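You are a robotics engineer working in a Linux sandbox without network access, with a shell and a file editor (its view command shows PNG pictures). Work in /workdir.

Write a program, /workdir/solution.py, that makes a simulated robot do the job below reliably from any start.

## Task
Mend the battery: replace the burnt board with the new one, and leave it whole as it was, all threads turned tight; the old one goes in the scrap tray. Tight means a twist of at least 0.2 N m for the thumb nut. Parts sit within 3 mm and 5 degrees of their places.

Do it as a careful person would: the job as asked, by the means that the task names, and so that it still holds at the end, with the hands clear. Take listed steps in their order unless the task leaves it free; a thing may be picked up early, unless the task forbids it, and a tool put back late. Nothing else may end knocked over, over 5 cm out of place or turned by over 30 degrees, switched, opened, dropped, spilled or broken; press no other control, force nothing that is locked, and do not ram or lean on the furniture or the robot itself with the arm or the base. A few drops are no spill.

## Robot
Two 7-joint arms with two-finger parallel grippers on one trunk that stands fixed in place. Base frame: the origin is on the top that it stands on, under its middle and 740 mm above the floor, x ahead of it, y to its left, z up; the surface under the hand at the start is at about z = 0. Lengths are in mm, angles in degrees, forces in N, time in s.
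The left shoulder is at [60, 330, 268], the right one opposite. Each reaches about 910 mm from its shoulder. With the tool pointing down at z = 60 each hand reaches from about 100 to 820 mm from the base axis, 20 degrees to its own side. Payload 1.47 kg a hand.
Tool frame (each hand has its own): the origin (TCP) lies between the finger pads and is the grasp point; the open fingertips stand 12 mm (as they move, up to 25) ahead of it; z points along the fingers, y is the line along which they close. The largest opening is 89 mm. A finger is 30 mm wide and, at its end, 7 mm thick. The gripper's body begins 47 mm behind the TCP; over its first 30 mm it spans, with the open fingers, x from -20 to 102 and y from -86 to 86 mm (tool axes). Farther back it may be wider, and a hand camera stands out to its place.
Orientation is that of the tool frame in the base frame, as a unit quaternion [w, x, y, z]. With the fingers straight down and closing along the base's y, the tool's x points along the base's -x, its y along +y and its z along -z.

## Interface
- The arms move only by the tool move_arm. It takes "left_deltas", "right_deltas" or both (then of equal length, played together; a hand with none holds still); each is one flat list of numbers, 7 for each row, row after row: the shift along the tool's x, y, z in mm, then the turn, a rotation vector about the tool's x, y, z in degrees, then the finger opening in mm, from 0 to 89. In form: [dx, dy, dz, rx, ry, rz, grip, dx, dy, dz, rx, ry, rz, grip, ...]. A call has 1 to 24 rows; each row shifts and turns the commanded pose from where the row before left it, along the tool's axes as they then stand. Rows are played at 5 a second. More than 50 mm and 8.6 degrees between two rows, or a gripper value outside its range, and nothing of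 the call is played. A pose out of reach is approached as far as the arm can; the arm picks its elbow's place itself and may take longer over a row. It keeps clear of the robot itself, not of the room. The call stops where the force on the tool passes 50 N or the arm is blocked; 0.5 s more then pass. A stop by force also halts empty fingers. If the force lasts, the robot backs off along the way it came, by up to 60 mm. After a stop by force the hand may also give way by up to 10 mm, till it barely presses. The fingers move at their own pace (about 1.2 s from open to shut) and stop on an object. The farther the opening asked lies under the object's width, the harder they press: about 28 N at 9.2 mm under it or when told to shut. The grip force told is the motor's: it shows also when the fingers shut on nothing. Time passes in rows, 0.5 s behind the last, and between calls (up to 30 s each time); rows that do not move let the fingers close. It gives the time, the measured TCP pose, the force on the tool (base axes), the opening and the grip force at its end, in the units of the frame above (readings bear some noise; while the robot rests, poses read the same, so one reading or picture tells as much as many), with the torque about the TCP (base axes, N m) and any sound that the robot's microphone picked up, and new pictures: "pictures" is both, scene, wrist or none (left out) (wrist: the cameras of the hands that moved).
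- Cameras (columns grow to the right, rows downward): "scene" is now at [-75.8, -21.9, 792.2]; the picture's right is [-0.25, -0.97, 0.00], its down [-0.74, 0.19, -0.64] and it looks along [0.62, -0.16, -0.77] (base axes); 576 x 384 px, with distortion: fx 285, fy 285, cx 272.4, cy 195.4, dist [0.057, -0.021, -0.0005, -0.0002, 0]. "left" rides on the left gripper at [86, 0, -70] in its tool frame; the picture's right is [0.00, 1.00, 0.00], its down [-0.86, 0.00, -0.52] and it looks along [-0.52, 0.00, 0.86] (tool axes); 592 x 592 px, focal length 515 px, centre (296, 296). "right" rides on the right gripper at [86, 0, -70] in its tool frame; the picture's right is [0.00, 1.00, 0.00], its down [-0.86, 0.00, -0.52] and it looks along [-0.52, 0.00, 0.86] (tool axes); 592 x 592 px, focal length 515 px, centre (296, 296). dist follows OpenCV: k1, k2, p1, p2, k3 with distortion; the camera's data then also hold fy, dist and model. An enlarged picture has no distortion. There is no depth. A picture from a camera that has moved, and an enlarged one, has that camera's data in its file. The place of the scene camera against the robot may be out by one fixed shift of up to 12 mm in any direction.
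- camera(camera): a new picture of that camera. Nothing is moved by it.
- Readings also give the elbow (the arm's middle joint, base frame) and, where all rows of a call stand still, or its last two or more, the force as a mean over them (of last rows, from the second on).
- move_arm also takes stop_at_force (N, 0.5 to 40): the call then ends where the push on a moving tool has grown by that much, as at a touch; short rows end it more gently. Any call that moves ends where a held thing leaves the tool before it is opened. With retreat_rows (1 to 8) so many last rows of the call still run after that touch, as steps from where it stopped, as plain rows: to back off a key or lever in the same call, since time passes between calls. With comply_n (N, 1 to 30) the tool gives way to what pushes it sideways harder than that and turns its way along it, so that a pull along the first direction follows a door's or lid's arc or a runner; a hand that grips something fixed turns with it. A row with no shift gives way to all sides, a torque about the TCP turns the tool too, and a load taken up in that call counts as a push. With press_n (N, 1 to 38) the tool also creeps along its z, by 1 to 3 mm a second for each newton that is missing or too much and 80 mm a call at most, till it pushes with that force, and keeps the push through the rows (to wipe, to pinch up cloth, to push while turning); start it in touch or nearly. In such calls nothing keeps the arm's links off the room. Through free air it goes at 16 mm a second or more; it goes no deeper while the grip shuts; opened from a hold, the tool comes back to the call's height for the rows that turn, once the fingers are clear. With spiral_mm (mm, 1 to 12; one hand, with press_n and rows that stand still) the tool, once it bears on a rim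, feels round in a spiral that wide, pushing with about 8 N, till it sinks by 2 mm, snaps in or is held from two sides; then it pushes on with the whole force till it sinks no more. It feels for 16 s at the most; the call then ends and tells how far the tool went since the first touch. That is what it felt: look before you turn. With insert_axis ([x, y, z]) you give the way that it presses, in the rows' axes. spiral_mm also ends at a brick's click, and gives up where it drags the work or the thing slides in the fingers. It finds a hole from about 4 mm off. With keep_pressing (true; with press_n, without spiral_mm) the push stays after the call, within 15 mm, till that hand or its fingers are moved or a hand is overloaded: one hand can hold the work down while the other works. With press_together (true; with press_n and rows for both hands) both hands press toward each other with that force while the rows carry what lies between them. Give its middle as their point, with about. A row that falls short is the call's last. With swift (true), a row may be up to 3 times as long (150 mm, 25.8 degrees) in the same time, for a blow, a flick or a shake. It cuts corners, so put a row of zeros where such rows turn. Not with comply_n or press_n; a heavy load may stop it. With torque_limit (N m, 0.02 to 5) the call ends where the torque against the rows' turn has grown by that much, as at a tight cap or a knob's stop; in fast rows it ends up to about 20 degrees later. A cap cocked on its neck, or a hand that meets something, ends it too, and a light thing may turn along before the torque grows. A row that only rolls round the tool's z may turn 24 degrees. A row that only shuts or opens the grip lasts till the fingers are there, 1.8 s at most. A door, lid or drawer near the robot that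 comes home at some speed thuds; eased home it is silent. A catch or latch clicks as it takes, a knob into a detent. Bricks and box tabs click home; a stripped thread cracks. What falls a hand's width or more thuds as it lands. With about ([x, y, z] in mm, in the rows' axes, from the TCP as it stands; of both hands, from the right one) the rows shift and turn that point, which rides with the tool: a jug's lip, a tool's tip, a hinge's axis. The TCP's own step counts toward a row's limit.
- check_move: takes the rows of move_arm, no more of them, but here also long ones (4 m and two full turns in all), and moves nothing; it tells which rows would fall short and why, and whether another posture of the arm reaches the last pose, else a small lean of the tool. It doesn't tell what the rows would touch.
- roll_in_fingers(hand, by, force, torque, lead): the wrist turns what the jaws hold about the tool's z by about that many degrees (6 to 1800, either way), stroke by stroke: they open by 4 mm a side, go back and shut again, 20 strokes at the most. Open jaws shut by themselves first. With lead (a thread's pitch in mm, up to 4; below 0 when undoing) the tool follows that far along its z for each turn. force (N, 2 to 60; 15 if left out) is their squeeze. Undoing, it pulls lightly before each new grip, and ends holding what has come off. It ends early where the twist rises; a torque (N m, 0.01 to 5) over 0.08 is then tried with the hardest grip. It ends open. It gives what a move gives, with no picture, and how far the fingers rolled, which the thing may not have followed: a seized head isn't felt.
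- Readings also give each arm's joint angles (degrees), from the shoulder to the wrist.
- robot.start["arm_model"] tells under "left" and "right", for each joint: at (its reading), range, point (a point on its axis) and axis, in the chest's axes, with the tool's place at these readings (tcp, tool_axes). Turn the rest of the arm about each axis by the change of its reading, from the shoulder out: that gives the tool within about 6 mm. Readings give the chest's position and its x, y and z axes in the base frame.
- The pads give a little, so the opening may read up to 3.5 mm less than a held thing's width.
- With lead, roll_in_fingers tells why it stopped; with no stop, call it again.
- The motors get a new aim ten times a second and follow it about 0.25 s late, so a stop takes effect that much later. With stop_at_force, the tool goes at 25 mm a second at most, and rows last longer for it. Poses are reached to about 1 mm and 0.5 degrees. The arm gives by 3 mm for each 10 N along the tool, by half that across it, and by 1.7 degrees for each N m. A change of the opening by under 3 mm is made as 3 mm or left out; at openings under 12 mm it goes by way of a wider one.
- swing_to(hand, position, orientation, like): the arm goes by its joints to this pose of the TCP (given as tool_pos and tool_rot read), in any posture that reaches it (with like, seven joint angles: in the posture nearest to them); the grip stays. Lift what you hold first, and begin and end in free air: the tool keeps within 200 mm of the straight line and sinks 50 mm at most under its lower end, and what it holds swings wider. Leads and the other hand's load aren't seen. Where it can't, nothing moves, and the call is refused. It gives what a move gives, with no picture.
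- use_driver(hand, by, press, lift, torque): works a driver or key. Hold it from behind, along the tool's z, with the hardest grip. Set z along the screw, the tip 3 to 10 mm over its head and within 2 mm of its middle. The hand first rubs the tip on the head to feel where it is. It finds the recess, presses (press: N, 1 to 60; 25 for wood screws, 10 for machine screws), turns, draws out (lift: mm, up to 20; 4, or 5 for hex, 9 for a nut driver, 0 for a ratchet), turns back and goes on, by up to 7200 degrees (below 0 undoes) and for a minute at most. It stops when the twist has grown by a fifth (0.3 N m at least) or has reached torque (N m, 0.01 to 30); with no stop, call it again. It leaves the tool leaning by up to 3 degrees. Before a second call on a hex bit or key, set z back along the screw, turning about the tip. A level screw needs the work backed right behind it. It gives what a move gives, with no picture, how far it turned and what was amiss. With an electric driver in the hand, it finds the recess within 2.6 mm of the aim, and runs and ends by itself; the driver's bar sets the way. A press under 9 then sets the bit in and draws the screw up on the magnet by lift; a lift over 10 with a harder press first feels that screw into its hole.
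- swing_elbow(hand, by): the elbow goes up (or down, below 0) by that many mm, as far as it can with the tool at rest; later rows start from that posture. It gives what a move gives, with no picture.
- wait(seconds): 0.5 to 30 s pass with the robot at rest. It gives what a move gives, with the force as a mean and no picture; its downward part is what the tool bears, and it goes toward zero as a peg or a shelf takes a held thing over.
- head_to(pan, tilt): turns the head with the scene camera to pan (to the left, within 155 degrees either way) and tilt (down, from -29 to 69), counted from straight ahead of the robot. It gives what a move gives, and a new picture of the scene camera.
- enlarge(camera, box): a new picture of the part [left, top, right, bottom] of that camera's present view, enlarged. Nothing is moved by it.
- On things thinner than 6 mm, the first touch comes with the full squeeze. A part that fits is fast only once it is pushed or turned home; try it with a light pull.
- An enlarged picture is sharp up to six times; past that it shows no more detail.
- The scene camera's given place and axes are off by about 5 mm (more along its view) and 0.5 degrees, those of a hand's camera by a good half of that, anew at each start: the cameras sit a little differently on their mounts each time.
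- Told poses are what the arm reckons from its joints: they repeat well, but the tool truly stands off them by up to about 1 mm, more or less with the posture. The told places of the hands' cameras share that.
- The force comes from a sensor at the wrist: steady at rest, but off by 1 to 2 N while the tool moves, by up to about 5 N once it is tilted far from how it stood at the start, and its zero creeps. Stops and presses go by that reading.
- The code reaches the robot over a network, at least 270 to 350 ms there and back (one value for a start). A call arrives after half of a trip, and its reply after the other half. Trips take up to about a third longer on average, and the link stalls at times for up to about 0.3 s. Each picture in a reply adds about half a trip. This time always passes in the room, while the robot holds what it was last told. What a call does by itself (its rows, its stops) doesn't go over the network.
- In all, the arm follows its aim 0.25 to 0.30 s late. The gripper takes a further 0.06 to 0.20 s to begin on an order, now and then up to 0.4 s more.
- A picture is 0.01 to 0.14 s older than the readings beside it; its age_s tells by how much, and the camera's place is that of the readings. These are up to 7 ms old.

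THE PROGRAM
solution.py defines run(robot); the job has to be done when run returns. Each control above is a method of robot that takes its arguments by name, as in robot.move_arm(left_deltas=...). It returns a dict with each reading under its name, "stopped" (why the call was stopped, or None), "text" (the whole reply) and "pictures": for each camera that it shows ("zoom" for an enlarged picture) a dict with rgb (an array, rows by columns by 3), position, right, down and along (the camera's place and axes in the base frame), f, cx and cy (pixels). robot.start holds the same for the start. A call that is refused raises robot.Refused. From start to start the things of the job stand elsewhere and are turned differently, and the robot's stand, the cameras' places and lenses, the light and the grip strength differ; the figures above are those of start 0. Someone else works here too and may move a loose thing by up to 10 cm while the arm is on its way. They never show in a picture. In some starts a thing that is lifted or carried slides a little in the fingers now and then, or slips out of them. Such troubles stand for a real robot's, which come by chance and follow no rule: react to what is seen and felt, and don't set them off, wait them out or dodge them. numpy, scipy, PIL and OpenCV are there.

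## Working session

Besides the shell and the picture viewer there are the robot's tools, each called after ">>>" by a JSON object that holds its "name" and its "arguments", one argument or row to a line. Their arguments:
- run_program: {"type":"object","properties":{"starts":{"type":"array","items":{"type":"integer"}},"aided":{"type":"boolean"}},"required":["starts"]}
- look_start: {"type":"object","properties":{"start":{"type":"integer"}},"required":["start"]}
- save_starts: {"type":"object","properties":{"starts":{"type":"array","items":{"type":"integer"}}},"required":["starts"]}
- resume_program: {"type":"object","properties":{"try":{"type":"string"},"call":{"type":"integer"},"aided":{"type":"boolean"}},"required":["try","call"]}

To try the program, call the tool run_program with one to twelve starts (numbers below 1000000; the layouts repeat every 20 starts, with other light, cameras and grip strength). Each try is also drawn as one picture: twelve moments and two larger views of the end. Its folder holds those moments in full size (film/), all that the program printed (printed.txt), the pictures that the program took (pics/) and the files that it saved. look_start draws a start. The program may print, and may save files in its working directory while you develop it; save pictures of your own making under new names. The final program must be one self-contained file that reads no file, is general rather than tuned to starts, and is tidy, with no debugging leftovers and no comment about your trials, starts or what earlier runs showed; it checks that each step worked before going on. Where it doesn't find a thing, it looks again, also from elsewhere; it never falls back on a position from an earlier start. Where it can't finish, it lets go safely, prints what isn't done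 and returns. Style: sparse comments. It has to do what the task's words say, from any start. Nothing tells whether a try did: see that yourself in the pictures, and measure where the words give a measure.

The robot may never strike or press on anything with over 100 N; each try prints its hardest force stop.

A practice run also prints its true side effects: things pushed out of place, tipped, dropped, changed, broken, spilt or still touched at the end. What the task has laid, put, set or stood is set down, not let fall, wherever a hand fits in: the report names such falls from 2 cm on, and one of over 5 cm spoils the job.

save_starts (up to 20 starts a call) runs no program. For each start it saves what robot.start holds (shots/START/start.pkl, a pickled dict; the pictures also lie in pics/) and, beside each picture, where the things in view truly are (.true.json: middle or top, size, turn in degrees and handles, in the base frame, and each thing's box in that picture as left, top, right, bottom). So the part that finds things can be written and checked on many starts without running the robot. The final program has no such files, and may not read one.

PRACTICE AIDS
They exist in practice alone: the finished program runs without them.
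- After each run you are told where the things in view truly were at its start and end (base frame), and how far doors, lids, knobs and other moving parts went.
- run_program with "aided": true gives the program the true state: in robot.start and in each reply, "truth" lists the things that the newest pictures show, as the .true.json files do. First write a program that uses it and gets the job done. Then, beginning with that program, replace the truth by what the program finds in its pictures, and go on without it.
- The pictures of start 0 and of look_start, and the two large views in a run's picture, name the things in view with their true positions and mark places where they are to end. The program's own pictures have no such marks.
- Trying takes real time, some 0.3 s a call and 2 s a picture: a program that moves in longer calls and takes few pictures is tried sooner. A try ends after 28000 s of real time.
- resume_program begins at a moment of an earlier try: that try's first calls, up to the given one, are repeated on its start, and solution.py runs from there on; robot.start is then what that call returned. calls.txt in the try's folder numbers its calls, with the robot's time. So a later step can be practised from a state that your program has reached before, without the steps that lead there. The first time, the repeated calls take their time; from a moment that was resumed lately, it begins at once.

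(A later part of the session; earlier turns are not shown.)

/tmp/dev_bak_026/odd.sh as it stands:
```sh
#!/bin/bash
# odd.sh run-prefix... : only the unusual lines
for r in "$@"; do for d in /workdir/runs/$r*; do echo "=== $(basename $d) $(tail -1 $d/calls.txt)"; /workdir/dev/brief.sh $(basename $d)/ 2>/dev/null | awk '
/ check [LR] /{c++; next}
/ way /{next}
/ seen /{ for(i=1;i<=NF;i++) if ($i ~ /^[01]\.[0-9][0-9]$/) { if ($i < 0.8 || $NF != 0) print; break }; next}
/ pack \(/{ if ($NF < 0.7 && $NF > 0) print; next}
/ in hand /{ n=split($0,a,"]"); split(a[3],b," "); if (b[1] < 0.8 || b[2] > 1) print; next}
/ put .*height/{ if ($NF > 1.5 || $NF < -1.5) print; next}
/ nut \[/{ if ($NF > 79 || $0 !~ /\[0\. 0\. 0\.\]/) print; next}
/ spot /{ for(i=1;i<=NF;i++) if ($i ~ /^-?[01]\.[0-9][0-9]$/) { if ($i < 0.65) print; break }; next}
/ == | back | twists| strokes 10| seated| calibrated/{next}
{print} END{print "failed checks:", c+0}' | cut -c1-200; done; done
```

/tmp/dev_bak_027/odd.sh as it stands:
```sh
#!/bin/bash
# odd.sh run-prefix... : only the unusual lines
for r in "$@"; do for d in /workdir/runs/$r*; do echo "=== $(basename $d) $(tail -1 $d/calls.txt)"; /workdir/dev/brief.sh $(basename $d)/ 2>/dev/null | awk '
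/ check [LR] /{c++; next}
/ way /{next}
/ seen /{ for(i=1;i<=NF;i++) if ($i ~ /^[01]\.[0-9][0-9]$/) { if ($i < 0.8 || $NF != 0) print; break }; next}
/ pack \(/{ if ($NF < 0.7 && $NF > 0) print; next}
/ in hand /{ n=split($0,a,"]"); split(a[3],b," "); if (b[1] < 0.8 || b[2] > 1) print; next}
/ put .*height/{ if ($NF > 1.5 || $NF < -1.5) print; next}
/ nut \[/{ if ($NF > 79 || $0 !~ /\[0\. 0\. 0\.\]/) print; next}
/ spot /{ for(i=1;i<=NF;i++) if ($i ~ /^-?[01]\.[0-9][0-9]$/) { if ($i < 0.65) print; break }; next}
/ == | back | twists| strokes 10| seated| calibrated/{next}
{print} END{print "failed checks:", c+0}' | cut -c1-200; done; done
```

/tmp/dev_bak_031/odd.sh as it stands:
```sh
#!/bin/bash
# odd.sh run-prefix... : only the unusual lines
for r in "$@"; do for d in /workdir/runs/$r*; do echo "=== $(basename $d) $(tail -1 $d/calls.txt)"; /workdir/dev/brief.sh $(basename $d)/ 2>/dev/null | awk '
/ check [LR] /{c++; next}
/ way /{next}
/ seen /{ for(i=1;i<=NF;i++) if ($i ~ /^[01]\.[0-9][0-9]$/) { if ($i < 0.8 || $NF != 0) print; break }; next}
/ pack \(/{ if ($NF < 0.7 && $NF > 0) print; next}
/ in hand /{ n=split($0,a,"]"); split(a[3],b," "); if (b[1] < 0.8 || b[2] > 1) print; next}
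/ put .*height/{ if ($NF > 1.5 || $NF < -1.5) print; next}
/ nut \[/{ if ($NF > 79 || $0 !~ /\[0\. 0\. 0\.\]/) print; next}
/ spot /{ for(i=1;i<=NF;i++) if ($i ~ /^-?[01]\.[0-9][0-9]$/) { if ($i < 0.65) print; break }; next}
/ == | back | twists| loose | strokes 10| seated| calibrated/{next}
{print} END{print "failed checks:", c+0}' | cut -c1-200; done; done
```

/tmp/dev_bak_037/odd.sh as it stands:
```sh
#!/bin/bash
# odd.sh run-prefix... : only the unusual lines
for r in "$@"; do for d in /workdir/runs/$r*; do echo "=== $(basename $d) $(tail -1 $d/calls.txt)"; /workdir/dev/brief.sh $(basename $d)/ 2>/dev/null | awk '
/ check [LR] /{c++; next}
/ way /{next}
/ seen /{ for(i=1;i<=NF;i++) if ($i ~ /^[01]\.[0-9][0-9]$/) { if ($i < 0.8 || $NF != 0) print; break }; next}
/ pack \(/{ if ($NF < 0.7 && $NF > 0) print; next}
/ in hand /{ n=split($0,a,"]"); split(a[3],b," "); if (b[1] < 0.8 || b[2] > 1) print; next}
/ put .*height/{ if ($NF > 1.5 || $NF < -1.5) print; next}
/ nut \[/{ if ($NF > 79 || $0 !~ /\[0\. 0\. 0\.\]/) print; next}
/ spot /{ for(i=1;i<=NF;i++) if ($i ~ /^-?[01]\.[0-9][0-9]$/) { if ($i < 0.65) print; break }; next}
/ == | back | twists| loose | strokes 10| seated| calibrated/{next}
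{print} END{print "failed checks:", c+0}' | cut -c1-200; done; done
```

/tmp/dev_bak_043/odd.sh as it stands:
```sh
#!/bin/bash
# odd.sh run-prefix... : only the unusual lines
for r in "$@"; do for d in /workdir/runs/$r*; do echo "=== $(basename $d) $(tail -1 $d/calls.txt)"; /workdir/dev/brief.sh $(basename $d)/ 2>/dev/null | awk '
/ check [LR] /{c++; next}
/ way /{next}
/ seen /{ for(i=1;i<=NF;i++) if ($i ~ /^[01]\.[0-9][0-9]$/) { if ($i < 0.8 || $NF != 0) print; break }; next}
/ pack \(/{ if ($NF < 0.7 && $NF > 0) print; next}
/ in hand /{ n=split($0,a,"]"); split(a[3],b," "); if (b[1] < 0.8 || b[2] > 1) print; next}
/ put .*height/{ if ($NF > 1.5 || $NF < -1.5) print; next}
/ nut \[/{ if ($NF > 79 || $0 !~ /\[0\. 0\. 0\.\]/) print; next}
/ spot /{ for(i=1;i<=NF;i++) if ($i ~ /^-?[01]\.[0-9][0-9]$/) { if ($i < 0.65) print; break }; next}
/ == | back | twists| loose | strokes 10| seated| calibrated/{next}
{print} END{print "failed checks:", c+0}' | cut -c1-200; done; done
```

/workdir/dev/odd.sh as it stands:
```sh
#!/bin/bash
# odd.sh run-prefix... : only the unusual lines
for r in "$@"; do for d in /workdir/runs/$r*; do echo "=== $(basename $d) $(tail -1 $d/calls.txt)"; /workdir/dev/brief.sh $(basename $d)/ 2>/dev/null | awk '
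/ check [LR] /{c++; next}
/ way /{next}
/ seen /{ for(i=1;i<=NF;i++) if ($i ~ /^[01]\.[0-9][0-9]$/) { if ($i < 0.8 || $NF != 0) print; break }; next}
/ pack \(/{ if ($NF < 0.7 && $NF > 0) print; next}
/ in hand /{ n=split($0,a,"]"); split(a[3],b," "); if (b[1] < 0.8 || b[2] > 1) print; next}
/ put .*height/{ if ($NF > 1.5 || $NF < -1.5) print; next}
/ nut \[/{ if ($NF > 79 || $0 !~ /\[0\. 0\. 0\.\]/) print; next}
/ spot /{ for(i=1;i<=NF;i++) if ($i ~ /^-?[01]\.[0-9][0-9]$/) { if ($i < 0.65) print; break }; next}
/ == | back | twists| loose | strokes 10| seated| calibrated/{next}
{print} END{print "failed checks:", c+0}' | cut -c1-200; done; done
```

>>> {"name": "run_program", "arguments": {
  "starts": [509,360,363,365,366,368,370,373,374,376,379,378],
  "aided": true
}}

```text
start 509: the program ran to its end; ended at 790 s after 412 calls; force stops 0; side effects: none; picture: runs/044_start509/film.png
truly, at the start (base frame, mm): new board middle [242.0, -164.0, 8.0], turned -152.0 degrees; service hatch middle [570.0, -40.0, 79.0], turned 0.0 degrees; thumb nut middle [500.0, -40.0, 79.0], turned 0.0 degrees; thumb nut middle [640.0, -40.0, 79.0], turned 0.0 degrees; scrap top [806.0, -163.0, 4.0], turned 32.0 degrees; scooter pack middle [540.0, -40.0, 44.0], turned 0.0 degrees; leaflet middle [742.0, 205.0, 133.0], turned 1.0 degrees
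truly, at the end (base frame, mm): service hatch middle [569.0, -40.0, 78.0], turned 0.0 degrees; thumb nut middle [499.0, -40.0, 79.0], turned 45.0 degrees; thumb nut middle [639.0, -40.0, 79.0], turned 3.0 degrees; burnt board middle [805.0, -164.0, 12.0], turned 32.0 degrees; scrap top [806.0, -163.0, 4.0], turned 32.0 degrees; scooter pack middle [539.0, -40.0, 44.0], turned 0.0 degrees; leaflet middle [742.0, 205.0, 133.0], turned 1.0 degrees; scrap tray middle [806.0, -163.0, 15.0], turned 32.0 degrees
The new board is in, the pack is closed with both nuts tight, and the burnt board is in the tray.

start 360: the program ran to its end; ended at 728 s after 348 calls; force stops 0; side effects: none; picture: runs/044_start360/film.png
truly, at the start (base frame, mm): new board middle [385.0, -211.0, 8.0], turned 16.0 degrees; service hatch middle [570.0, -40.0, 79.0], turned 0.0 degrees; thumb nut middle [500.0, -40.0, 79.0], turned 0.0 degrees; thumb nut middle [640.0, -40.0, 79.0], turned 0.0 degrees; scrap top [873.0, -109.0, 4.0], turned 27.0 degrees; scooter pack middle [540.0, -40.0, 44.0], turned 0.0 degrees; leaflet middle [661.0, 206.0, 133.0], turned -16.0 degrees
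truly, at the end (base frame, mm): service hatch middle [570.0, -41.0, 78.0], turned 0.0 degrees; thumb nut middle [499.0, -41.0, 79.0], turned 26.0 degrees; thumb nut middle [639.0, -41.0, 79.0], turned 26.0 degrees; burnt board middle [874.0, -113.0, 12.0], turned 26.0 degrees; scrap top [873.0, -109.0, 4.0], turned 27.0 degrees; scooter pack middle [539.0, -41.0, 44.0], turned 0.0 degrees; leaflet middle [661.0, 206.0, 133.0], turned -16.0 degrees; scrap tray middle [873.0, -109.0, 15.0], turned 27.0 degrees
The new board is in, the pack is closed with both nuts tight, and the burnt board is in the tray.

start 363: the program ran to its end; ended at 739 s after 359 calls; force stops 0; side effects: none; picture: runs/044_start363/film.png
truly, at the start (base frame, mm): new board middle [197.0, 228.0, 8.0], turned 42.0 degrees; service hatch middle [260.0, -70.0, 79.0], turned -90.0 degrees; thumb nut middle [260.0, 0.0, 79.0], turned -90.0 degrees; thumb nut middle [260.0, -140.0, 79.0], turned -90.0 degrees; scrap top [223.0, -388.0, 4.0], turned -104.0 degrees; leaflet middle [554.0, -131.0, 133.0], turned -102.0 degrees; scooter pack middle [260.0, -40.0, 44.0], turned -90.0 degrees; scrap tray middle [223.0, -388.0, 15.0], turned -104.0 degrees
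truly, at the end (base frame, mm): service hatch middle [260.0, -69.0, 78.0], turned -90.0 degrees; thumb nut middle [260.0, 1.0, 79.0], turned -59.0 degrees; thumb nut middle [259.0, -139.0, 79.0], turned -14.0 degrees; burnt board middle [223.0, -388.0, 12.0], turned -104.0 degrees; scrap top [223.0, -388.0, 4.0], turned -104.0 degrees; scooter pack middle [260.0, -39.0, 44.0], turned -90.0 degrees; leaflet middle [554.0, -131.0, 133.0], turned -102.0 degrees; scrap tray middle [223.0, -388.0, 15.0], turned -104.0 degrees
The new board is in, the pack is closed with both nuts tight, and the burnt board is in the tray.

start 365: the program ran to its end; ended at 734 s after 361 calls; force stops 0; side effects: none; picture: runs/044_start365/film.png
truly, at the start (base frame, mm): new board middle [282.0, -103.0, 8.0], turned 54.0 degrees; service hatch middle [570.0, -40.0, 79.0], turned 0.0 degrees; thumb nut middle [500.0, -40.0, 79.0], turned 0.0 degrees; thumb nut middle [640.0, -40.0, 79.0], turned 0.0 degrees; scrap top [875.0, -126.0, 4.0], turned -29.0 degrees; scooter pack middle [540.0, -40.0, 44.0], turned 0.0 degrees; leaflet middle [679.0, 201.0, 133.0], turned 17.0 degrees
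truly, at the end (base frame, mm): new board middle [570.0, -39.0, 58.0], turned 0.0 degrees; service hatch middle [571.0, -40.0, 78.0], turned 0.0 degrees; thumb nut middle [501.0, -39.0, 79.0], turned 7.0 degrees; thumb nut middle [641.0, -39.0, 79.0], turned 19.0 degrees; burnt board middle [859.0, -120.0, 12.0], turned -9.0 degrees; scrap top [875.0, -126.0, 4.0], turned -29.0 degrees; scooter pack middle [541.0, -39.0, 44.0], turned 0.0 degrees; leaflet middle [679.0, 201.0, 133.0], turned 17.0 degrees; scrap tray middle [875.0, -126.0, 15.0], turned -29.0 degrees
The new board is in, the pack is closed with both nuts tight, and the burnt board is in the tray.

start 366: the program ran to its end; ended at 729 s after 356 calls; force stops 0; side effects: none; picture: runs/044_start366/film.png
truly, at the start (base frame, mm): new board middle [835.0, 110.0, 8.0], turned 108.0 degrees; service hatch middle [530.0, 40.0, 79.0], turned 180.0 degrees; thumb nut middle [600.0, 40.0, 79.0], turned 180.0 degrees; thumb nut middle [460.0, 40.0, 79.0], turned 180.0 degrees; scrap top [250.0, 99.0, 4.0], turned -146.0 degrees; leaflet middle [604.0, -224.0, 133.0], turned -160.0 degrees; scooter pack middle [560.0, 40.0, 44.0], turned 180.0 degrees; scrap tray middle [250.0, 99.0, 15.0], turned -146.0 degrees
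truly, at the end (base frame, mm): service hatch middle [529.0, 41.0, 78.0], turned -180.0 degrees; thumb nut middle [599.0, 40.0, 79.0], turned 179.0 degrees; thumb nut middle [459.0, 40.0, 79.0], turned -163.0 degrees; burnt board middle [248.0, 97.0, 12.0], turned 34.0 degrees; scrap top [250.0, 99.0, 4.0], turned -146.0 degrees; scooter pack middle [559.0, 40.0, 44.0], turned 180.0 degrees; leaflet middle [604.0, -224.0, 133.0], turned -160.0 degrees; scrap tray middle [250.0, 99.0, 15.0], turned -146.0 degrees
The new board is in, the pack is closed with both nuts tight, and the burnt board is in the tray.

start 368: the program ran to its end; ended at 780 s after 375 calls; force stops 0; side effects: none; picture: runs/044_start368/film.png
truly, at the start (base frame, mm): new board middle [276.0, 194.0, 8.0], turned -26.0 degrees; service hatch middle [260.0, -70.0, 79.0], turned -90.0 degrees; thumb nut middle [260.0, 0.0, 79.0], turned -90.0 degrees; thumb nut middle [260.0, -140.0, 79.0], turned -90.0 degrees; scrap top [252.0, -303.0, 4.0], turned -108.0 degrees; leaflet middle [518.0, -229.0, 133.0], turned -79.0 degrees; scrap tray middle [252.0, -303.0, 15.0], turned -108.0 degrees; scooter pack middle [260.0, -40.0, 44.0], turned -90.0 degrees
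truly, at the end (base frame, mm): service hatch middle [260.0, -71.0, 78.0], turned -90.0 degrees; thumb nut middle [260.0, -1.0, 79.0], turned -63.0 degrees; thumb nut middle [260.0, -141.0, 79.0], turned -76.0 degrees; burnt board middle [251.0, -305.0, 12.0], turned -108.0 degrees; scrap top [252.0, -303.0, 4.0], turned -108.0 degrees; scooter pack middle [260.0, -41.0, 44.0], turned -90.0 degrees; scrap tray middle [252.0, -303.0, 15.0], turned -108.0 degrees; leaflet middle [518.0, -229.0, 133.0], turned -79.0 degrees
The new board is in, the pack is closed with both nuts tight, and the burnt board is in the tray.

start 370: the program ran to its end; ended at 837 s after 472 calls; force stops 0; side effects: none; picture: runs/044_start370/film.png
truly, at the start (base frame, mm): new board middle [271.0, -40.0, 8.0], turned -142.0 degrees; service hatch middle [570.0, -40.0, 79.0], turned 0.0 degrees; thumb nut middle [500.0, -40.0, 79.0], turned 0.0 degrees; thumb nut middle [640.0, -40.0, 79.0], turned 0.0 degrees; scrap top [872.0, -102.0, 4.0], turned -4.0 degrees; leaflet middle [563.0, 204.0, 133.0], turned 14.0 degrees; scooter pack middle [540.0, -40.0, 44.0], turned 0.0 degrees
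truly, at the end (base frame, mm): new board middle [570.0, -40.0, 58.0], turned 0.0 degrees; service hatch middle [571.0, -40.0, 78.0], turned 0.0 degrees; thumb nut middle [501.0, -40.0, 79.0], turned 9.0 degrees; thumb nut middle [641.0, -40.0, 79.0], turned 25.0 degrees; burnt board middle [853.0, -114.0, 12.0], turned -5.0 degrees; scrap top [872.0, -102.0, 4.0], turned -4.0 degrees; scooter pack middle [541.0, -40.0, 44.0], turned 0.0 degrees; leaflet middle [563.0, 204.0, 133.0], turned 14.0 degrees; scrap tray middle [872.0, -102.0, 15.0], turned -4.0 degrees
The new board is in, the pack is closed with both nuts tight, and the burnt board is in the tray.

start 373: the program ran to its end; ended at 986 s after 490 calls; force stops 0; side effects: none; picture: runs/044_start373/film.png
truly, at the start (base frame, mm): new board middle [241.0, 285.0, 8.0], turned -114.0 degrees; service hatch middle [260.0, 30.0, 79.0], turned -90.0 degrees; thumb nut middle [260.0, 100.0, 79.0], turned -90.0 degrees; thumb nut middle [260.0, -40.0, 79.0], turned -90.0 degrees; scrap top [272.0, -278.0, 4.0], turned -69.0 degrees; leaflet middle [512.0, -76.0, 133.0], turned -81.0 degrees; scooter pack middle [260.0, 60.0, 44.0], turned -90.0 degrees; scrap tray middle [272.0, -278.0, 15.0], turned -69.0 degrees
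truly, at the end (base frame, mm): service hatch middle [259.0, 30.0, 78.0], turned -90.0 degrees; thumb nut middle [260.0, 100.0, 79.0], turned -67.0 degrees; thumb nut middle [260.0, -40.0, 79.0], turned 85.0 degrees; burnt board middle [272.0, -281.0, 12.0], turned -69.0 degrees; scrap top [272.0, -278.0, 4.0], turned -69.0 degrees; scooter pack middle [260.0, 60.0, 44.0], turned -90.0 degrees; leaflet middle [521.0, -73.0, 133.0], turned -83.0 degrees; scrap tray middle [272.0, -278.0, 15.0], turned -69.0 degrees
The new board is in, the pack is closed with both nuts tight, and the burnt board is in the tray.

start 374: the program ran to its end; ended at 368 s after 196 calls; force stops 0; side effects: none; picture: runs/044_start374/film.png
truly, at the start (base frame, mm): new board middle [186.0, 286.0, 8.0], turned 72.0 degrees; service hatch middle [260.0, 30.0, 79.0], turned -90.0 degrees; thumb nut middle [260.0, 100.0, 79.0], turned -90.0 degrees; thumb nut middle [260.0, -40.0, 79.0], turned -90.0 degrees; scrap top [250.0, -250.0, 4.0], turned -82.0 degrees; leaflet middle [515.0, -17.0, 133.0], turned -105.0 degrees; scooter pack middle [260.0, 60.0, 44.0], turned -90.0 degrees; scrap tray middle [250.0, -250.0, 15.0], turned -82.0 degrees
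truly, at the end (base frame, mm): new board middle [186.0, 286.0, 8.0], turned 72.0 degrees; service hatch middle [259.0, 29.0, 79.0], turned -90.0 degrees; thumb nut middle [381.0, 241.0, 8.0], turned -160.0 degrees; thumb nut middle [259.0, -41.0, 85.0], turned -50.0 degrees; scrap top [250.0, -250.0, 4.0], turned -82.0 degrees; scooter pack middle [259.0, 59.0, 44.0], turned -90.0 degrees; leaflet middle [515.0, -17.0, 133.0], turned -105.0 degrees; scrap tray middle [250.0, -250.0, 15.0], turned -82.0 degrees
Stopped: row 1 steps farther than a row can; nothing moved. Not done: take off a thumb nut; take off the hatch; put the burnt board in the scrap tray; fit the new board; fit the hatch; screw a thumb nut on tight; screw a thumb nut on tight; check the closed pack.

start 376: the program ran to its end; ended at 740 s after 371 calls; force stops 0; side effects: none; picture: runs/044_start376/film.png
truly, at the start (base frame, mm): new board middle [467.0, -246.0, 8.0], turned -161.0 degrees; service hatch middle [570.0, -40.0, 79.0], turned 0.0 degrees; thumb nut middle [500.0, -40.0, 79.0], turned 0.0 degrees; thumb nut middle [640.0, -40.0, 79.0], turned 0.0 degrees; scrap top [832.0, -117.0, 4.0], turned -21.0 degrees; scooter pack middle [540.0, -40.0, 44.0], turned 0.0 degrees; leaflet middle [682.0, 213.0, 133.0], turned -21.0 degrees
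truly, at the end (base frame, mm): service hatch middle [570.0, -41.0, 78.0], turned 0.0 degrees; thumb nut middle [500.0, -40.0, 79.0], turned 21.0 degrees; thumb nut middle [640.0, -40.0, 79.0], turned -5.0 degrees; burnt board middle [827.0, -114.0, 12.0], turned -21.0 degrees; scrap top [832.0, -117.0, 4.0], turned -21.0 degrees; scooter pack middle [540.0, -40.0, 44.0], turned 0.0 degrees; leaflet middle [682.0, 213.0, 133.0], turned -21.0 degrees; scrap tray middle [832.0, -117.0, 15.0], turned -21.0 degrees
The new board is in, the pack is closed with both nuts tight, and the burnt board is in the tray.

start 379: the program ran to its end; ended at 813 s after 388 calls; force stops 0; side effects: none; picture: runs/044_start379/film.png
truly, at the start (base frame, mm): new board middle [246.0, 323.0, 8.0], turned -79.0 degrees; service hatch middle [260.0, 30.0, 79.0], turned -90.0 degrees; thumb nut middle [260.0, 100.0, 79.0], turned -90.0 degrees; thumb nut middle [260.0, -40.0, 79.0], turned -90.0 degrees; scrap top [262.0, -259.0, 4.0], turned -123.0 degrees; leaflet middle [527.0, 44.0, 133.0], turned -94.0 degrees; scooter pack middle [260.0, 60.0, 44.0], turned -90.0 degrees; scrap tray middle [262.0, -259.0, 15.0], turned -123.0 degrees
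truly, at the end (base frame, mm): service hatch middle [260.0, 30.0, 78.0], turned -90.0 degrees; thumb nut middle [260.0, 100.0, 79.0], turned -80.0 degrees; thumb nut middle [259.0, -40.0, 79.0], turned 116.0 degrees; burnt board middle [265.0, -256.0, 12.0], turned -123.0 degrees; scrap top [262.0, -259.0, 4.0], turned -123.0 degrees; scooter pack middle [260.0, 60.0, 44.0], turned -90.0 degrees; leaflet middle [527.0, 44.0, 133.0], turned -94.0 degrees; scrap tray middle [262.0, -259.0, 15.0], turned -123.0 degrees
The new board is in, the pack is closed with both nuts tight, and the burnt board is in the tray.

start 378: the program ran to its end; ended at 960 s after 514 calls; force stops 0; side effects: none; picture: runs/044_start378/film.png
truly, at the start (base frame, mm): service hatch middle [260.0, 130.0, 79.0], turned -90.0 degrees; thumb nut middle [260.0, 200.0, 79.0], turned -90.0 degrees; thumb nut middle [260.0, 60.0, 79.0], turned -90.0 degrees; scrap top [152.0, -72.0, 4.0], turned -86.0 degrees; leaflet middle [506.0, 106.0, 133.0], turned -91.0 degrees; scooter pack middle [260.0, 160.0, 44.0], turned -90.0 degrees; scrap tray middle [152.0, -72.0, 15.0], turned -86.0 degrees
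truly, at the end (base frame, mm): service hatch middle [260.0, 130.0, 78.0], turned -90.0 degrees; thumb nut middle [260.0, 200.0, 79.0], turned -104.0 degrees; thumb nut middle [260.0, 60.0, 79.0], turned -55.0 degrees; burnt board middle [152.0, -74.0, 12.0], turned -86.0 degrees; scrap top [152.0, -72.0, 4.0], turned -86.0 degrees; scooter pack middle [260.0, 160.0, 44.0], turned -90.0 degrees; leaflet middle [506.0, 106.0, 133.0], turned -91.0 degrees; scrap tray middle [152.0, -72.0, 15.0], turned -86.0 degrees
The new board is in, the pack is closed with both nuts tight, and the burnt board is in the tray.
```

```bash
cd /workdir; grep -v "^   sight" runs/044_start374/log.txt | tail -75 | cut -c1-260
```

```text
#151 move_ R  t316 n1 g0.0 p[258.0,-40.8,100.0] yaw16.1 tilt0.2 q[21,-12,35,151,10,39,31] F[-0.4,0.3,0.5] Mz-0.10 gap25.6/28 
#152 move_ R  t316 n1 g0.0 p[258.8,-41.0,100.0] yaw20.2 tilt0.2 q[22,-12,34,151,10,39,27] F[-1.3,0.2,-0.1] Mz-0.05 gap25.6/28 
#153 move_ R  t318 n1 g0.0 p[259.2,-40.9,100.0] yaw24.1 tilt0.2 q[22,-12,33,151,10,39,23] F[1.5,3.1,-0.3] Mz-0.17 gap25.2/28 
#154 move_ R  t319 n1 g0.0 p[258.7,-41.2,100.0] yaw27.5 tilt0.2 q[23,-12,33,151,10,39,19] F[-0.2,2.8,0.0] Mz-0.31 gap25.2/28 
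#155 move_ R  t320 n1 g0.0 p[259.0,-41.1,100.0] yaw31.8 tilt0.3 q[23,-12,32,151,10,38,15] F[0.2,1.2,-0.3] Mz-0.30 gap25.6/28 
#156 move_ R  t321 n1 g0.0 p[258.9,-41.2,100.0] yaw35.9 tilt0.1 q[24,-11,32,151,9,39,12] F[0.3,0.2,-0.2] Mz-0.26 gap25.6/28 
#157 move_ R  t322 n1 g0.0 p[258.9,-41.2,99.9] yaw39.9 tilt0.1 q[24,-11,31,151,9,39,8] F[0.4,0.1,-0.1] Mz-0.21 gap25.6/28 
#158 move_ R  t323 n1 g0.0 p[258.9,-41.3,99.9] yaw44.2 tilt0.1 q[25,-11,31,151,9,39,4] F[0.2,-0.7,0.2] Mz-0.16 gap25.6/28 
#159 move_ R  t324 n1 g0.0 p[258.9,-41.4,99.9] yaw48.2 tilt0.1 q[25,-11,30,151,9,39,0] F[0.4,-0.6,0.1] Mz-0.11 gap25.6/28 
#160 move_ R  t325 n1 g0.0 p[259.0,-41.3,99.9] yaw52.2 tilt0.1 q[26,-11,29,151,9,39,-3] F[0.3,0.6,-0.1] Mz-0.12 gap25.2/28 
#161 move_ R  t326 n1 g0.0 p[259.1,-41.3,99.9] yaw55.9 tilt0.1 q[26,-11,29,151,9,39,-7] F[-0.2,0.3,-0.1] Mz-0.25 gap24.8/28 
#162 move_ R  t327 n1 g0.0 p[259.1,-41.4,99.9] yaw59.6 tilt0.1 q[27,-11,28,151,8,38,-10] F[0.0,-0.5,0.4] Mz-0.42 gap25.2/27 
#163 move_ R  t328 n1 g0.0 p[259.1,-41.5,99.9] yaw64.1 tilt0.2 q[27,-11,28,151,8,38,-15] F[0.1,0.0,0.1] Mz-0.30 gap25.6/28 
#164 move_ R  t329 n1 g0.0 p[259.2,-41.4,99.9] yaw67.8 tilt0.2 q[28,-11,27,151,8,38,-19] F[3.0,-0.3,0.1] Mz-0.24 gap25.6/28 
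#165 move_ R  t330 n1 g0.0 p[259.2,-41.6,99.8] yaw71.9 tilt0.2 q[28,-11,27,151,8,38,-22] F[0.2,-0.7,0.1] Mz-0.17 gap25.6/28 
#166 move_ R  t331 n1 g0.0 p[259.2,-41.8,99.8] yaw76.2 tilt0.2 q[29,-11,26,151,8,38,-27] F[3.6,-0.7,-0.1] Mz-0.14 gap25.6/28 
#167 move_ R  t332 n1 g0.0 p[259.3,-42.2,99.9] yaw80.4 tilt0.3 q[29,-11,26,151,8,38,-31] F[1.1,-2.5,0.9] Mz-0.07 gap25.6/28 
#168 move_ R  t333 n1 g0.0 p[259.4,-41.9,99.9] yaw84.2 tilt0.2 q[30,-11,25,151,7,38,-34] F[2.9,-0.3,0.2] Mz-0.18 gap25.2/28 
#169 move_ R  t334 n1 g0.0 p[259.5,-42.4,99.9] yaw87.7 tilt0.2 q[30,-11,25,151,7,38,-38] F[3.5,-1.4,-0.4] Mz-0.33 gap25.2/28 
#170 move_ R  t335 n1 g0.0 p[259.6,-41.7,99.9] yaw91.9 tilt0.3 q[31,-11,24,151,7,38,-42] F[3.2,-0.4,-0.3] Mz-0.32 gap25.6/28 
#171 move_ R  t336 n1 g0.0 p[259.7,-42.0,99.9] yaw96.0 tilt0.2 q[31,-11,24,151,7,38,-46] F[2.4,-0.4,-0.2] Mz-0.27 gap25.6/28 
#172 move_ R  t337 n1 g0.0 p[259.8,-41.9,99.8] yaw99.9 tilt0.3 q[32,-11,23,151,6,38,-49] F[3.1,-2.5,0.0] Mz-0.21 gap25.6/28 
#173 move_ R  t338 n1 g0.0 p[259.7,-41.5,100.0] yaw104.1 tilt0.3 q[32,-11,23,151,6,38,-53] F[3.9,-0.6,-0.3] Mz-0.18 gap25.6/27 
#174 move_ R  t339 n1 g0.0 p[259.7,-41.1,100.0] yaw108.1 tilt0.1 q[33,-10,22,151,6,38,-57] F[3.4,-0.7,0.3] Mz-0.11 gap25.6/28 
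#175 move_ R  t340 n1 g0.0 p[259.6,-40.5,100.0] yaw112.6 tilt0.4 q[33,-11,22,151,6,38,-62] F[2.9,2.0,0.2] Mz-0.10 gap25.2/28 
#176 move_ R  t342 n1 g0.0 p[259.9,-41.0,100.1] yaw116.1 tilt0.1 q[33,-10,22,151,6,38,-65] F[2.7,-0.8,-0.4] Mz-0.19 gap24.8/28 
#177 move_ R  t343 n1 g0.0 p[259.7,-40.6,100.1] yaw119.7 tilt0.3 q[34,-10,21,151,6,38,-68] F[3.6,-0.1,0.0] Mz-0.39 gap25.2/28 
#178 move_ R  t344 n1 g0.0 p[259.9,-40.9,100.1] yaw123.9 tilt0.5 q[34,-11,21,151,6,38,-73] F[4.0,1.3,-0.1] Mz-0.30 gap25.6/28 
#179 move_ R  t345 n1 g0.0 p[259.6,-40.4,100.0] yaw127.9 tilt0.3 q[35,-10,20,151,6,38,-77] F[3.2,2.3,-0.2] Mz-0.24 gap25.6/28 
#180 move_ R  t346 n1 g0.0 p[259.8,-40.7,100.0] yaw132.2 tilt0.3 q[35,-10,20,151,6,38,-81] F[3.8,1.7,-0.2] Mz-0.18 gap25.6/28 
#181 move_ R  t347 n1 g0.0 p[259.7,-40.6,100.1] yaw136.3 tilt0.4 q[36,-10,19,151,5,38,-84] F[3.5,-0.1,-0.6] Mz-0.12 gap25.6/28 
#182 move_ R  t348 n1 g0.0 p[259.5,-40.4,100.1] yaw140.4 tilt0.3 q[36,-10,19,151,5,38,-89] F[3.4,2.2,-0.7] Mz-0.09 gap25.6/28 
#183 move_ R  t349 n1 g0.0 p[259.6,-40.6,100.2] yaw144.1 tilt0.4 q[37,-10,18,151,5,38,-92] F[1.6,2.1,-0.1] Mz-0.19 gap25.2/27 
#184 move_ R  t350 n1 g0.0 p[259.9,-40.7,100.2] yaw147.8 tilt0.2 q[37,-10,18,151,5,38,-96] F[3.9,2.4,-0.5] Mz-0.31 gap25.2/28 
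#185 move_ R  t351 n1 g0.0 p[259.6,-40.6,100.3] yaw151.9 tilt0.4 q[38,-10,17,151,4,38,-100] F[3.7,2.7,-0.3] Mz-0.29 gap25.6/28 
#186 move_ R  t352 n1 g0.0 p[259.2,-40.4,100.3] yaw155.9 tilt0.4 q[38,-10,17,151,5,38,-104] F[2.9,2.5,0.1] Mz-0.27 gap25.6/28 
#187 move_ R  t353 n1 g0.0 p[259.8,-40.6,100.3] yaw160.2 tilt0.3 q[39,-10,16,151,5,38,-108] F[3.0,2.7,0.0] Mz-0.21 gap25.6/28 
#188 move_ R  t354 n1 g0.0 p[259.1,-40.5,100.4] yaw164.1 tilt0.3 q[39,-10,16,151,5,38,-112] F[2.0,2.7,-0.3] Mz-0.16 gap25.6/27 
#189 move_ R  t355 n1 g0.0 p[259.4,-40.5,100.3] yaw168.2 tilt0.3 q[39,-10,16,151,4,38,-116] F[1.8,2.5,-0.2] Mz-0.13 gap25.6/27 
#190 move_ R  t356 n1 g0.0 p[258.4,-40.5,100.2] yaw172.1 tilt0.3 q[40,-10,15,151,4,38,-120] F[-0.8,3.1,0.3] Mz-0.09 gap25.2/28 
#191 move_ R  t358 n1 g36.0 p[258.6,-41.5,100.3] yaw172.7 tilt0.3 q[40,-10,15,151,4,38,-120] F[-0.3,-0.3,-0.3] Mz0.01 gap36.0/0 
#192 move_ R  t362 n17 g36.0 p[256.7,-40.5,100.2] yaw-71.4 tilt0.3 q[154,-115,-68,143,-89,122,-175] F[0.0,-0.5,-0.2] Mz0.00 gap36.0/0 right hand out of reach, approached as far as the arm can: row 16 (row 16: joint 2, 7 at its end (1 is at the shoulder); short
#193 move_ R  t364 n1 g0.0 p[259.2,-39.9,100.7] yaw-71.7 tilt0.4 q[154,-115,-68,143,-89,122,-175] F[4.4,2.3,0.0] Mz0.01 gap25.6/27 
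      T (thumbn,[259,-41,85],-50,0)
#194 move_arm REFUSED row 1 steps farther than a row can; nothing moved
Traceback (most recent call last):
  File "solution.py", line 1762, in run
    step()
    ~~~~^^
  File "solution.py", line 1633, in remove_nut
    self.unscrew(nut, x)
    ~~~~~~~~~~~~^^^^^^^^
  File "solution.py", line 1614, in unscrew
    self.loosen(arm, nut, x)
    ~~~~~~~~~~~^^^^^^^^^^^^^
  File "solution.py", line 1603, in loosen
    for twist in self.inch(arm, nut, x, self.rolls[-1], self.rolls[0]):
                 ~~~~~~~~~^^^^^^^^^^^^^^^^^^^^^^^^^^^^^^^^^^^^^^^^^^^^
  File "solution.py", line 1596, in inch
    arm.play([self.over_stud(arm, x, NUT_GRIP_Z, roll)])
    ~~~~~~~~^^^^^^^^^^^^^^^^^^^^^^^^^^^^^^^^^^^^^^^^^^^^
  File "solution.py", line 302, in play
    reply = self.robot.move_arm(**self.rows(part, openings[i:]), **options)
  File "solution.py", line 136, in call
    try: r = getattr(s._r, name)(**k)
             ~~~~~~~~~~~~~~~~~~~^^^^^
Refused: row 1 steps farther than a row can; nothing moved

#195 move_ R  t366 n1 g32.6 p[259.2,-39.9,100.6] yaw-71.7 tilt0.4 q[154,-115,-68,143,-89,122,-175] F[-0.3,0.0,-0.2] Mz0.01 gap32.4/0 
#196 move_ R  t368 n5 g32.6 p[257.3,-40.5,250.4] yaw-71.7 tilt0.3 q[159,-90,-51,129,-63,119,-172] F[-0.3,0.3,-0.3] Mz0.01 gap32.4/0 
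```

```bash
cd /workdir && dev/odd.sh 044_start373 | cut -c1-200; grep -n -B6 "leaflet," runs/044_start373/log.txt | grep -v "  sight" | cut -c1-240 | tail -60
```

```text
=== 044_start373 490 986.2 s move_arm
#117 move_ R t273 n2 g13.0 p[260.7,-40.4,155.4] yaw175.2 tilt0.1 q[51,-17,3,147,1,49,-121] F[-0.1,0.0,-0.3] Mz-0.01 gap12.4/0 stopped in row 2 (right hand): the held thing left the tool; the commanded
#121 seen thumb nut 0.06 (399.4 -25.6 0.0|171.4 0.0) 2
#124 seen thumb nut 0.06 (399.4 -25.6 0.0|171.4 0.0) 2
#127 seen thumb nut 0.06 (399.4 -25.6 0.0|171.4 0.0) 2
#130 seen thumb nut 0.06 (399.4 -25.6 0.0|171.4 0.0) 2
#133 seen thumb nut 0.06 (399.4 -25.6 0.0|171.4 0.0) 2
#133 seen thumb nut 0.06 (399.4 -25.6 0.0|171.4 0.0) 2
#134 spot thumb nut 0.19 (204.0 244.0 0.0|0.0 0.0)
#162 spot thumb nut 0.50 (396.0 -28.0 0.0|0.0 0.0)
#165 seen thumb nut 0.46 (397.3 -27.6 0.0|30.9 0.0) 0
#168 seen thumb nut 0.46 (397.3 -27.6 0.0|30.9 0.0) 0
#171 seen thumb nut 0.47 (397.2 -27.5 0.0|8.8 0.0) 1
#174 seen thumb nut 0.47 (397.2 -27.5 0.0|8.8 0.0) 1
#177 seen thumb nut 0.65 (397.8 -27.5 -0.0|10.5 0.0) 2
#177 seen thumb nut 0.65 (397.8 -27.5 -0.0|10.5 0.0) 2
#184 seen thumb nut 0.10 (391.8 -28.6 0.0|44.1 0.0) 1
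#184 MISSING thumb nut
#188 seen thumb nut 0.82 (395.2 -27.3 0.0|0.0 0.0) 1
#192 seen thumb nut 0.56 (395.4 -26.7 -0.0|0.1 0.0) 1
#369 turns 6.03
#466 turns 6.00
#488 closed 0.93
failed checks: 0
199-      T (thumbn,[260,-41,85],68,0)
200-#115 move_ R  t269 n24 g13.0 p[260.8,-40.2,108.7] yaw175.4 tilt0.2 q[48,-11,6,150,2,40,-121] F[-2.3,1.6,-1.1] Mz-0.01 gap25.2/27 
201-      T (thumbn,[261,-41,87],-52,0)
202-#116 move_ R {'stop_at_force': 5} t271 n4 g13.0 p[261.1,-40.6,115.7] yaw175.2 tilt0.1 q[48,-12,6,150,2,42,-121] F[0.0,-0.1,-0.7] Mz-0.01 gap25.2/28 
203-      T (thumbn,[261,-41,94],-52,0)
204-#117 move_ R  t273 n2 g13.0 p[260.7,-40.4,155.4] yaw175.2 tilt0.1 q[51,-17,3,147,1,49,-121] F[-0.1,0.0,-0.3] Mz-0.01 gap12.4/0 stopped in row 2 (right hand): the held thing left the tool; the commanded pose is now the measured one
205:      T (leaflet,[512,-76,133],-82,0) (thumbn,[408,-28,25],-105,52)
--
474-   seen thumb nut 0.56 (395.4 -26.7 -0.0|0.1 0.0) 1
475-   way thumb nut left 15.8 grip 60/40 (420.0 340.0 0.0|-0.0 0.0) rolls -120 -92 stretch 490 237 z 210
476-#193 check L ok
477-#194 move_ L  t411 n2 g36.0 p[380.5,-52.0,60.2] yaw60.0 tilt39.9 q[71,35,-9,100,-29,70,139] F[0.3,-0.3,-0.1] Mz0.05 gap36.0/0 
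478-#195 move_ L  t413 n2 g36.0 p[380.7,-52.2,57.7] yaw60.0 tilt39.9 q[71,35,-9,100,-29,70,139] F[0.4,-0.4,-0.1] Mz0.07 gap36.0/0 
479-#196 move_ L {'stop_at_force': 8} t415 n10 g36.0 p[392.4,-32.3,30.7] yaw60.1 tilt40.0 q[70,37,-10,104,-30,65,140] F[-0.5,-0.7,1.0] Mz0.03 gap36.0/0 
480:      T (leaflet,[521,-73,133],-83,0) (thumbn,[403,-23,8],-71,0)
```

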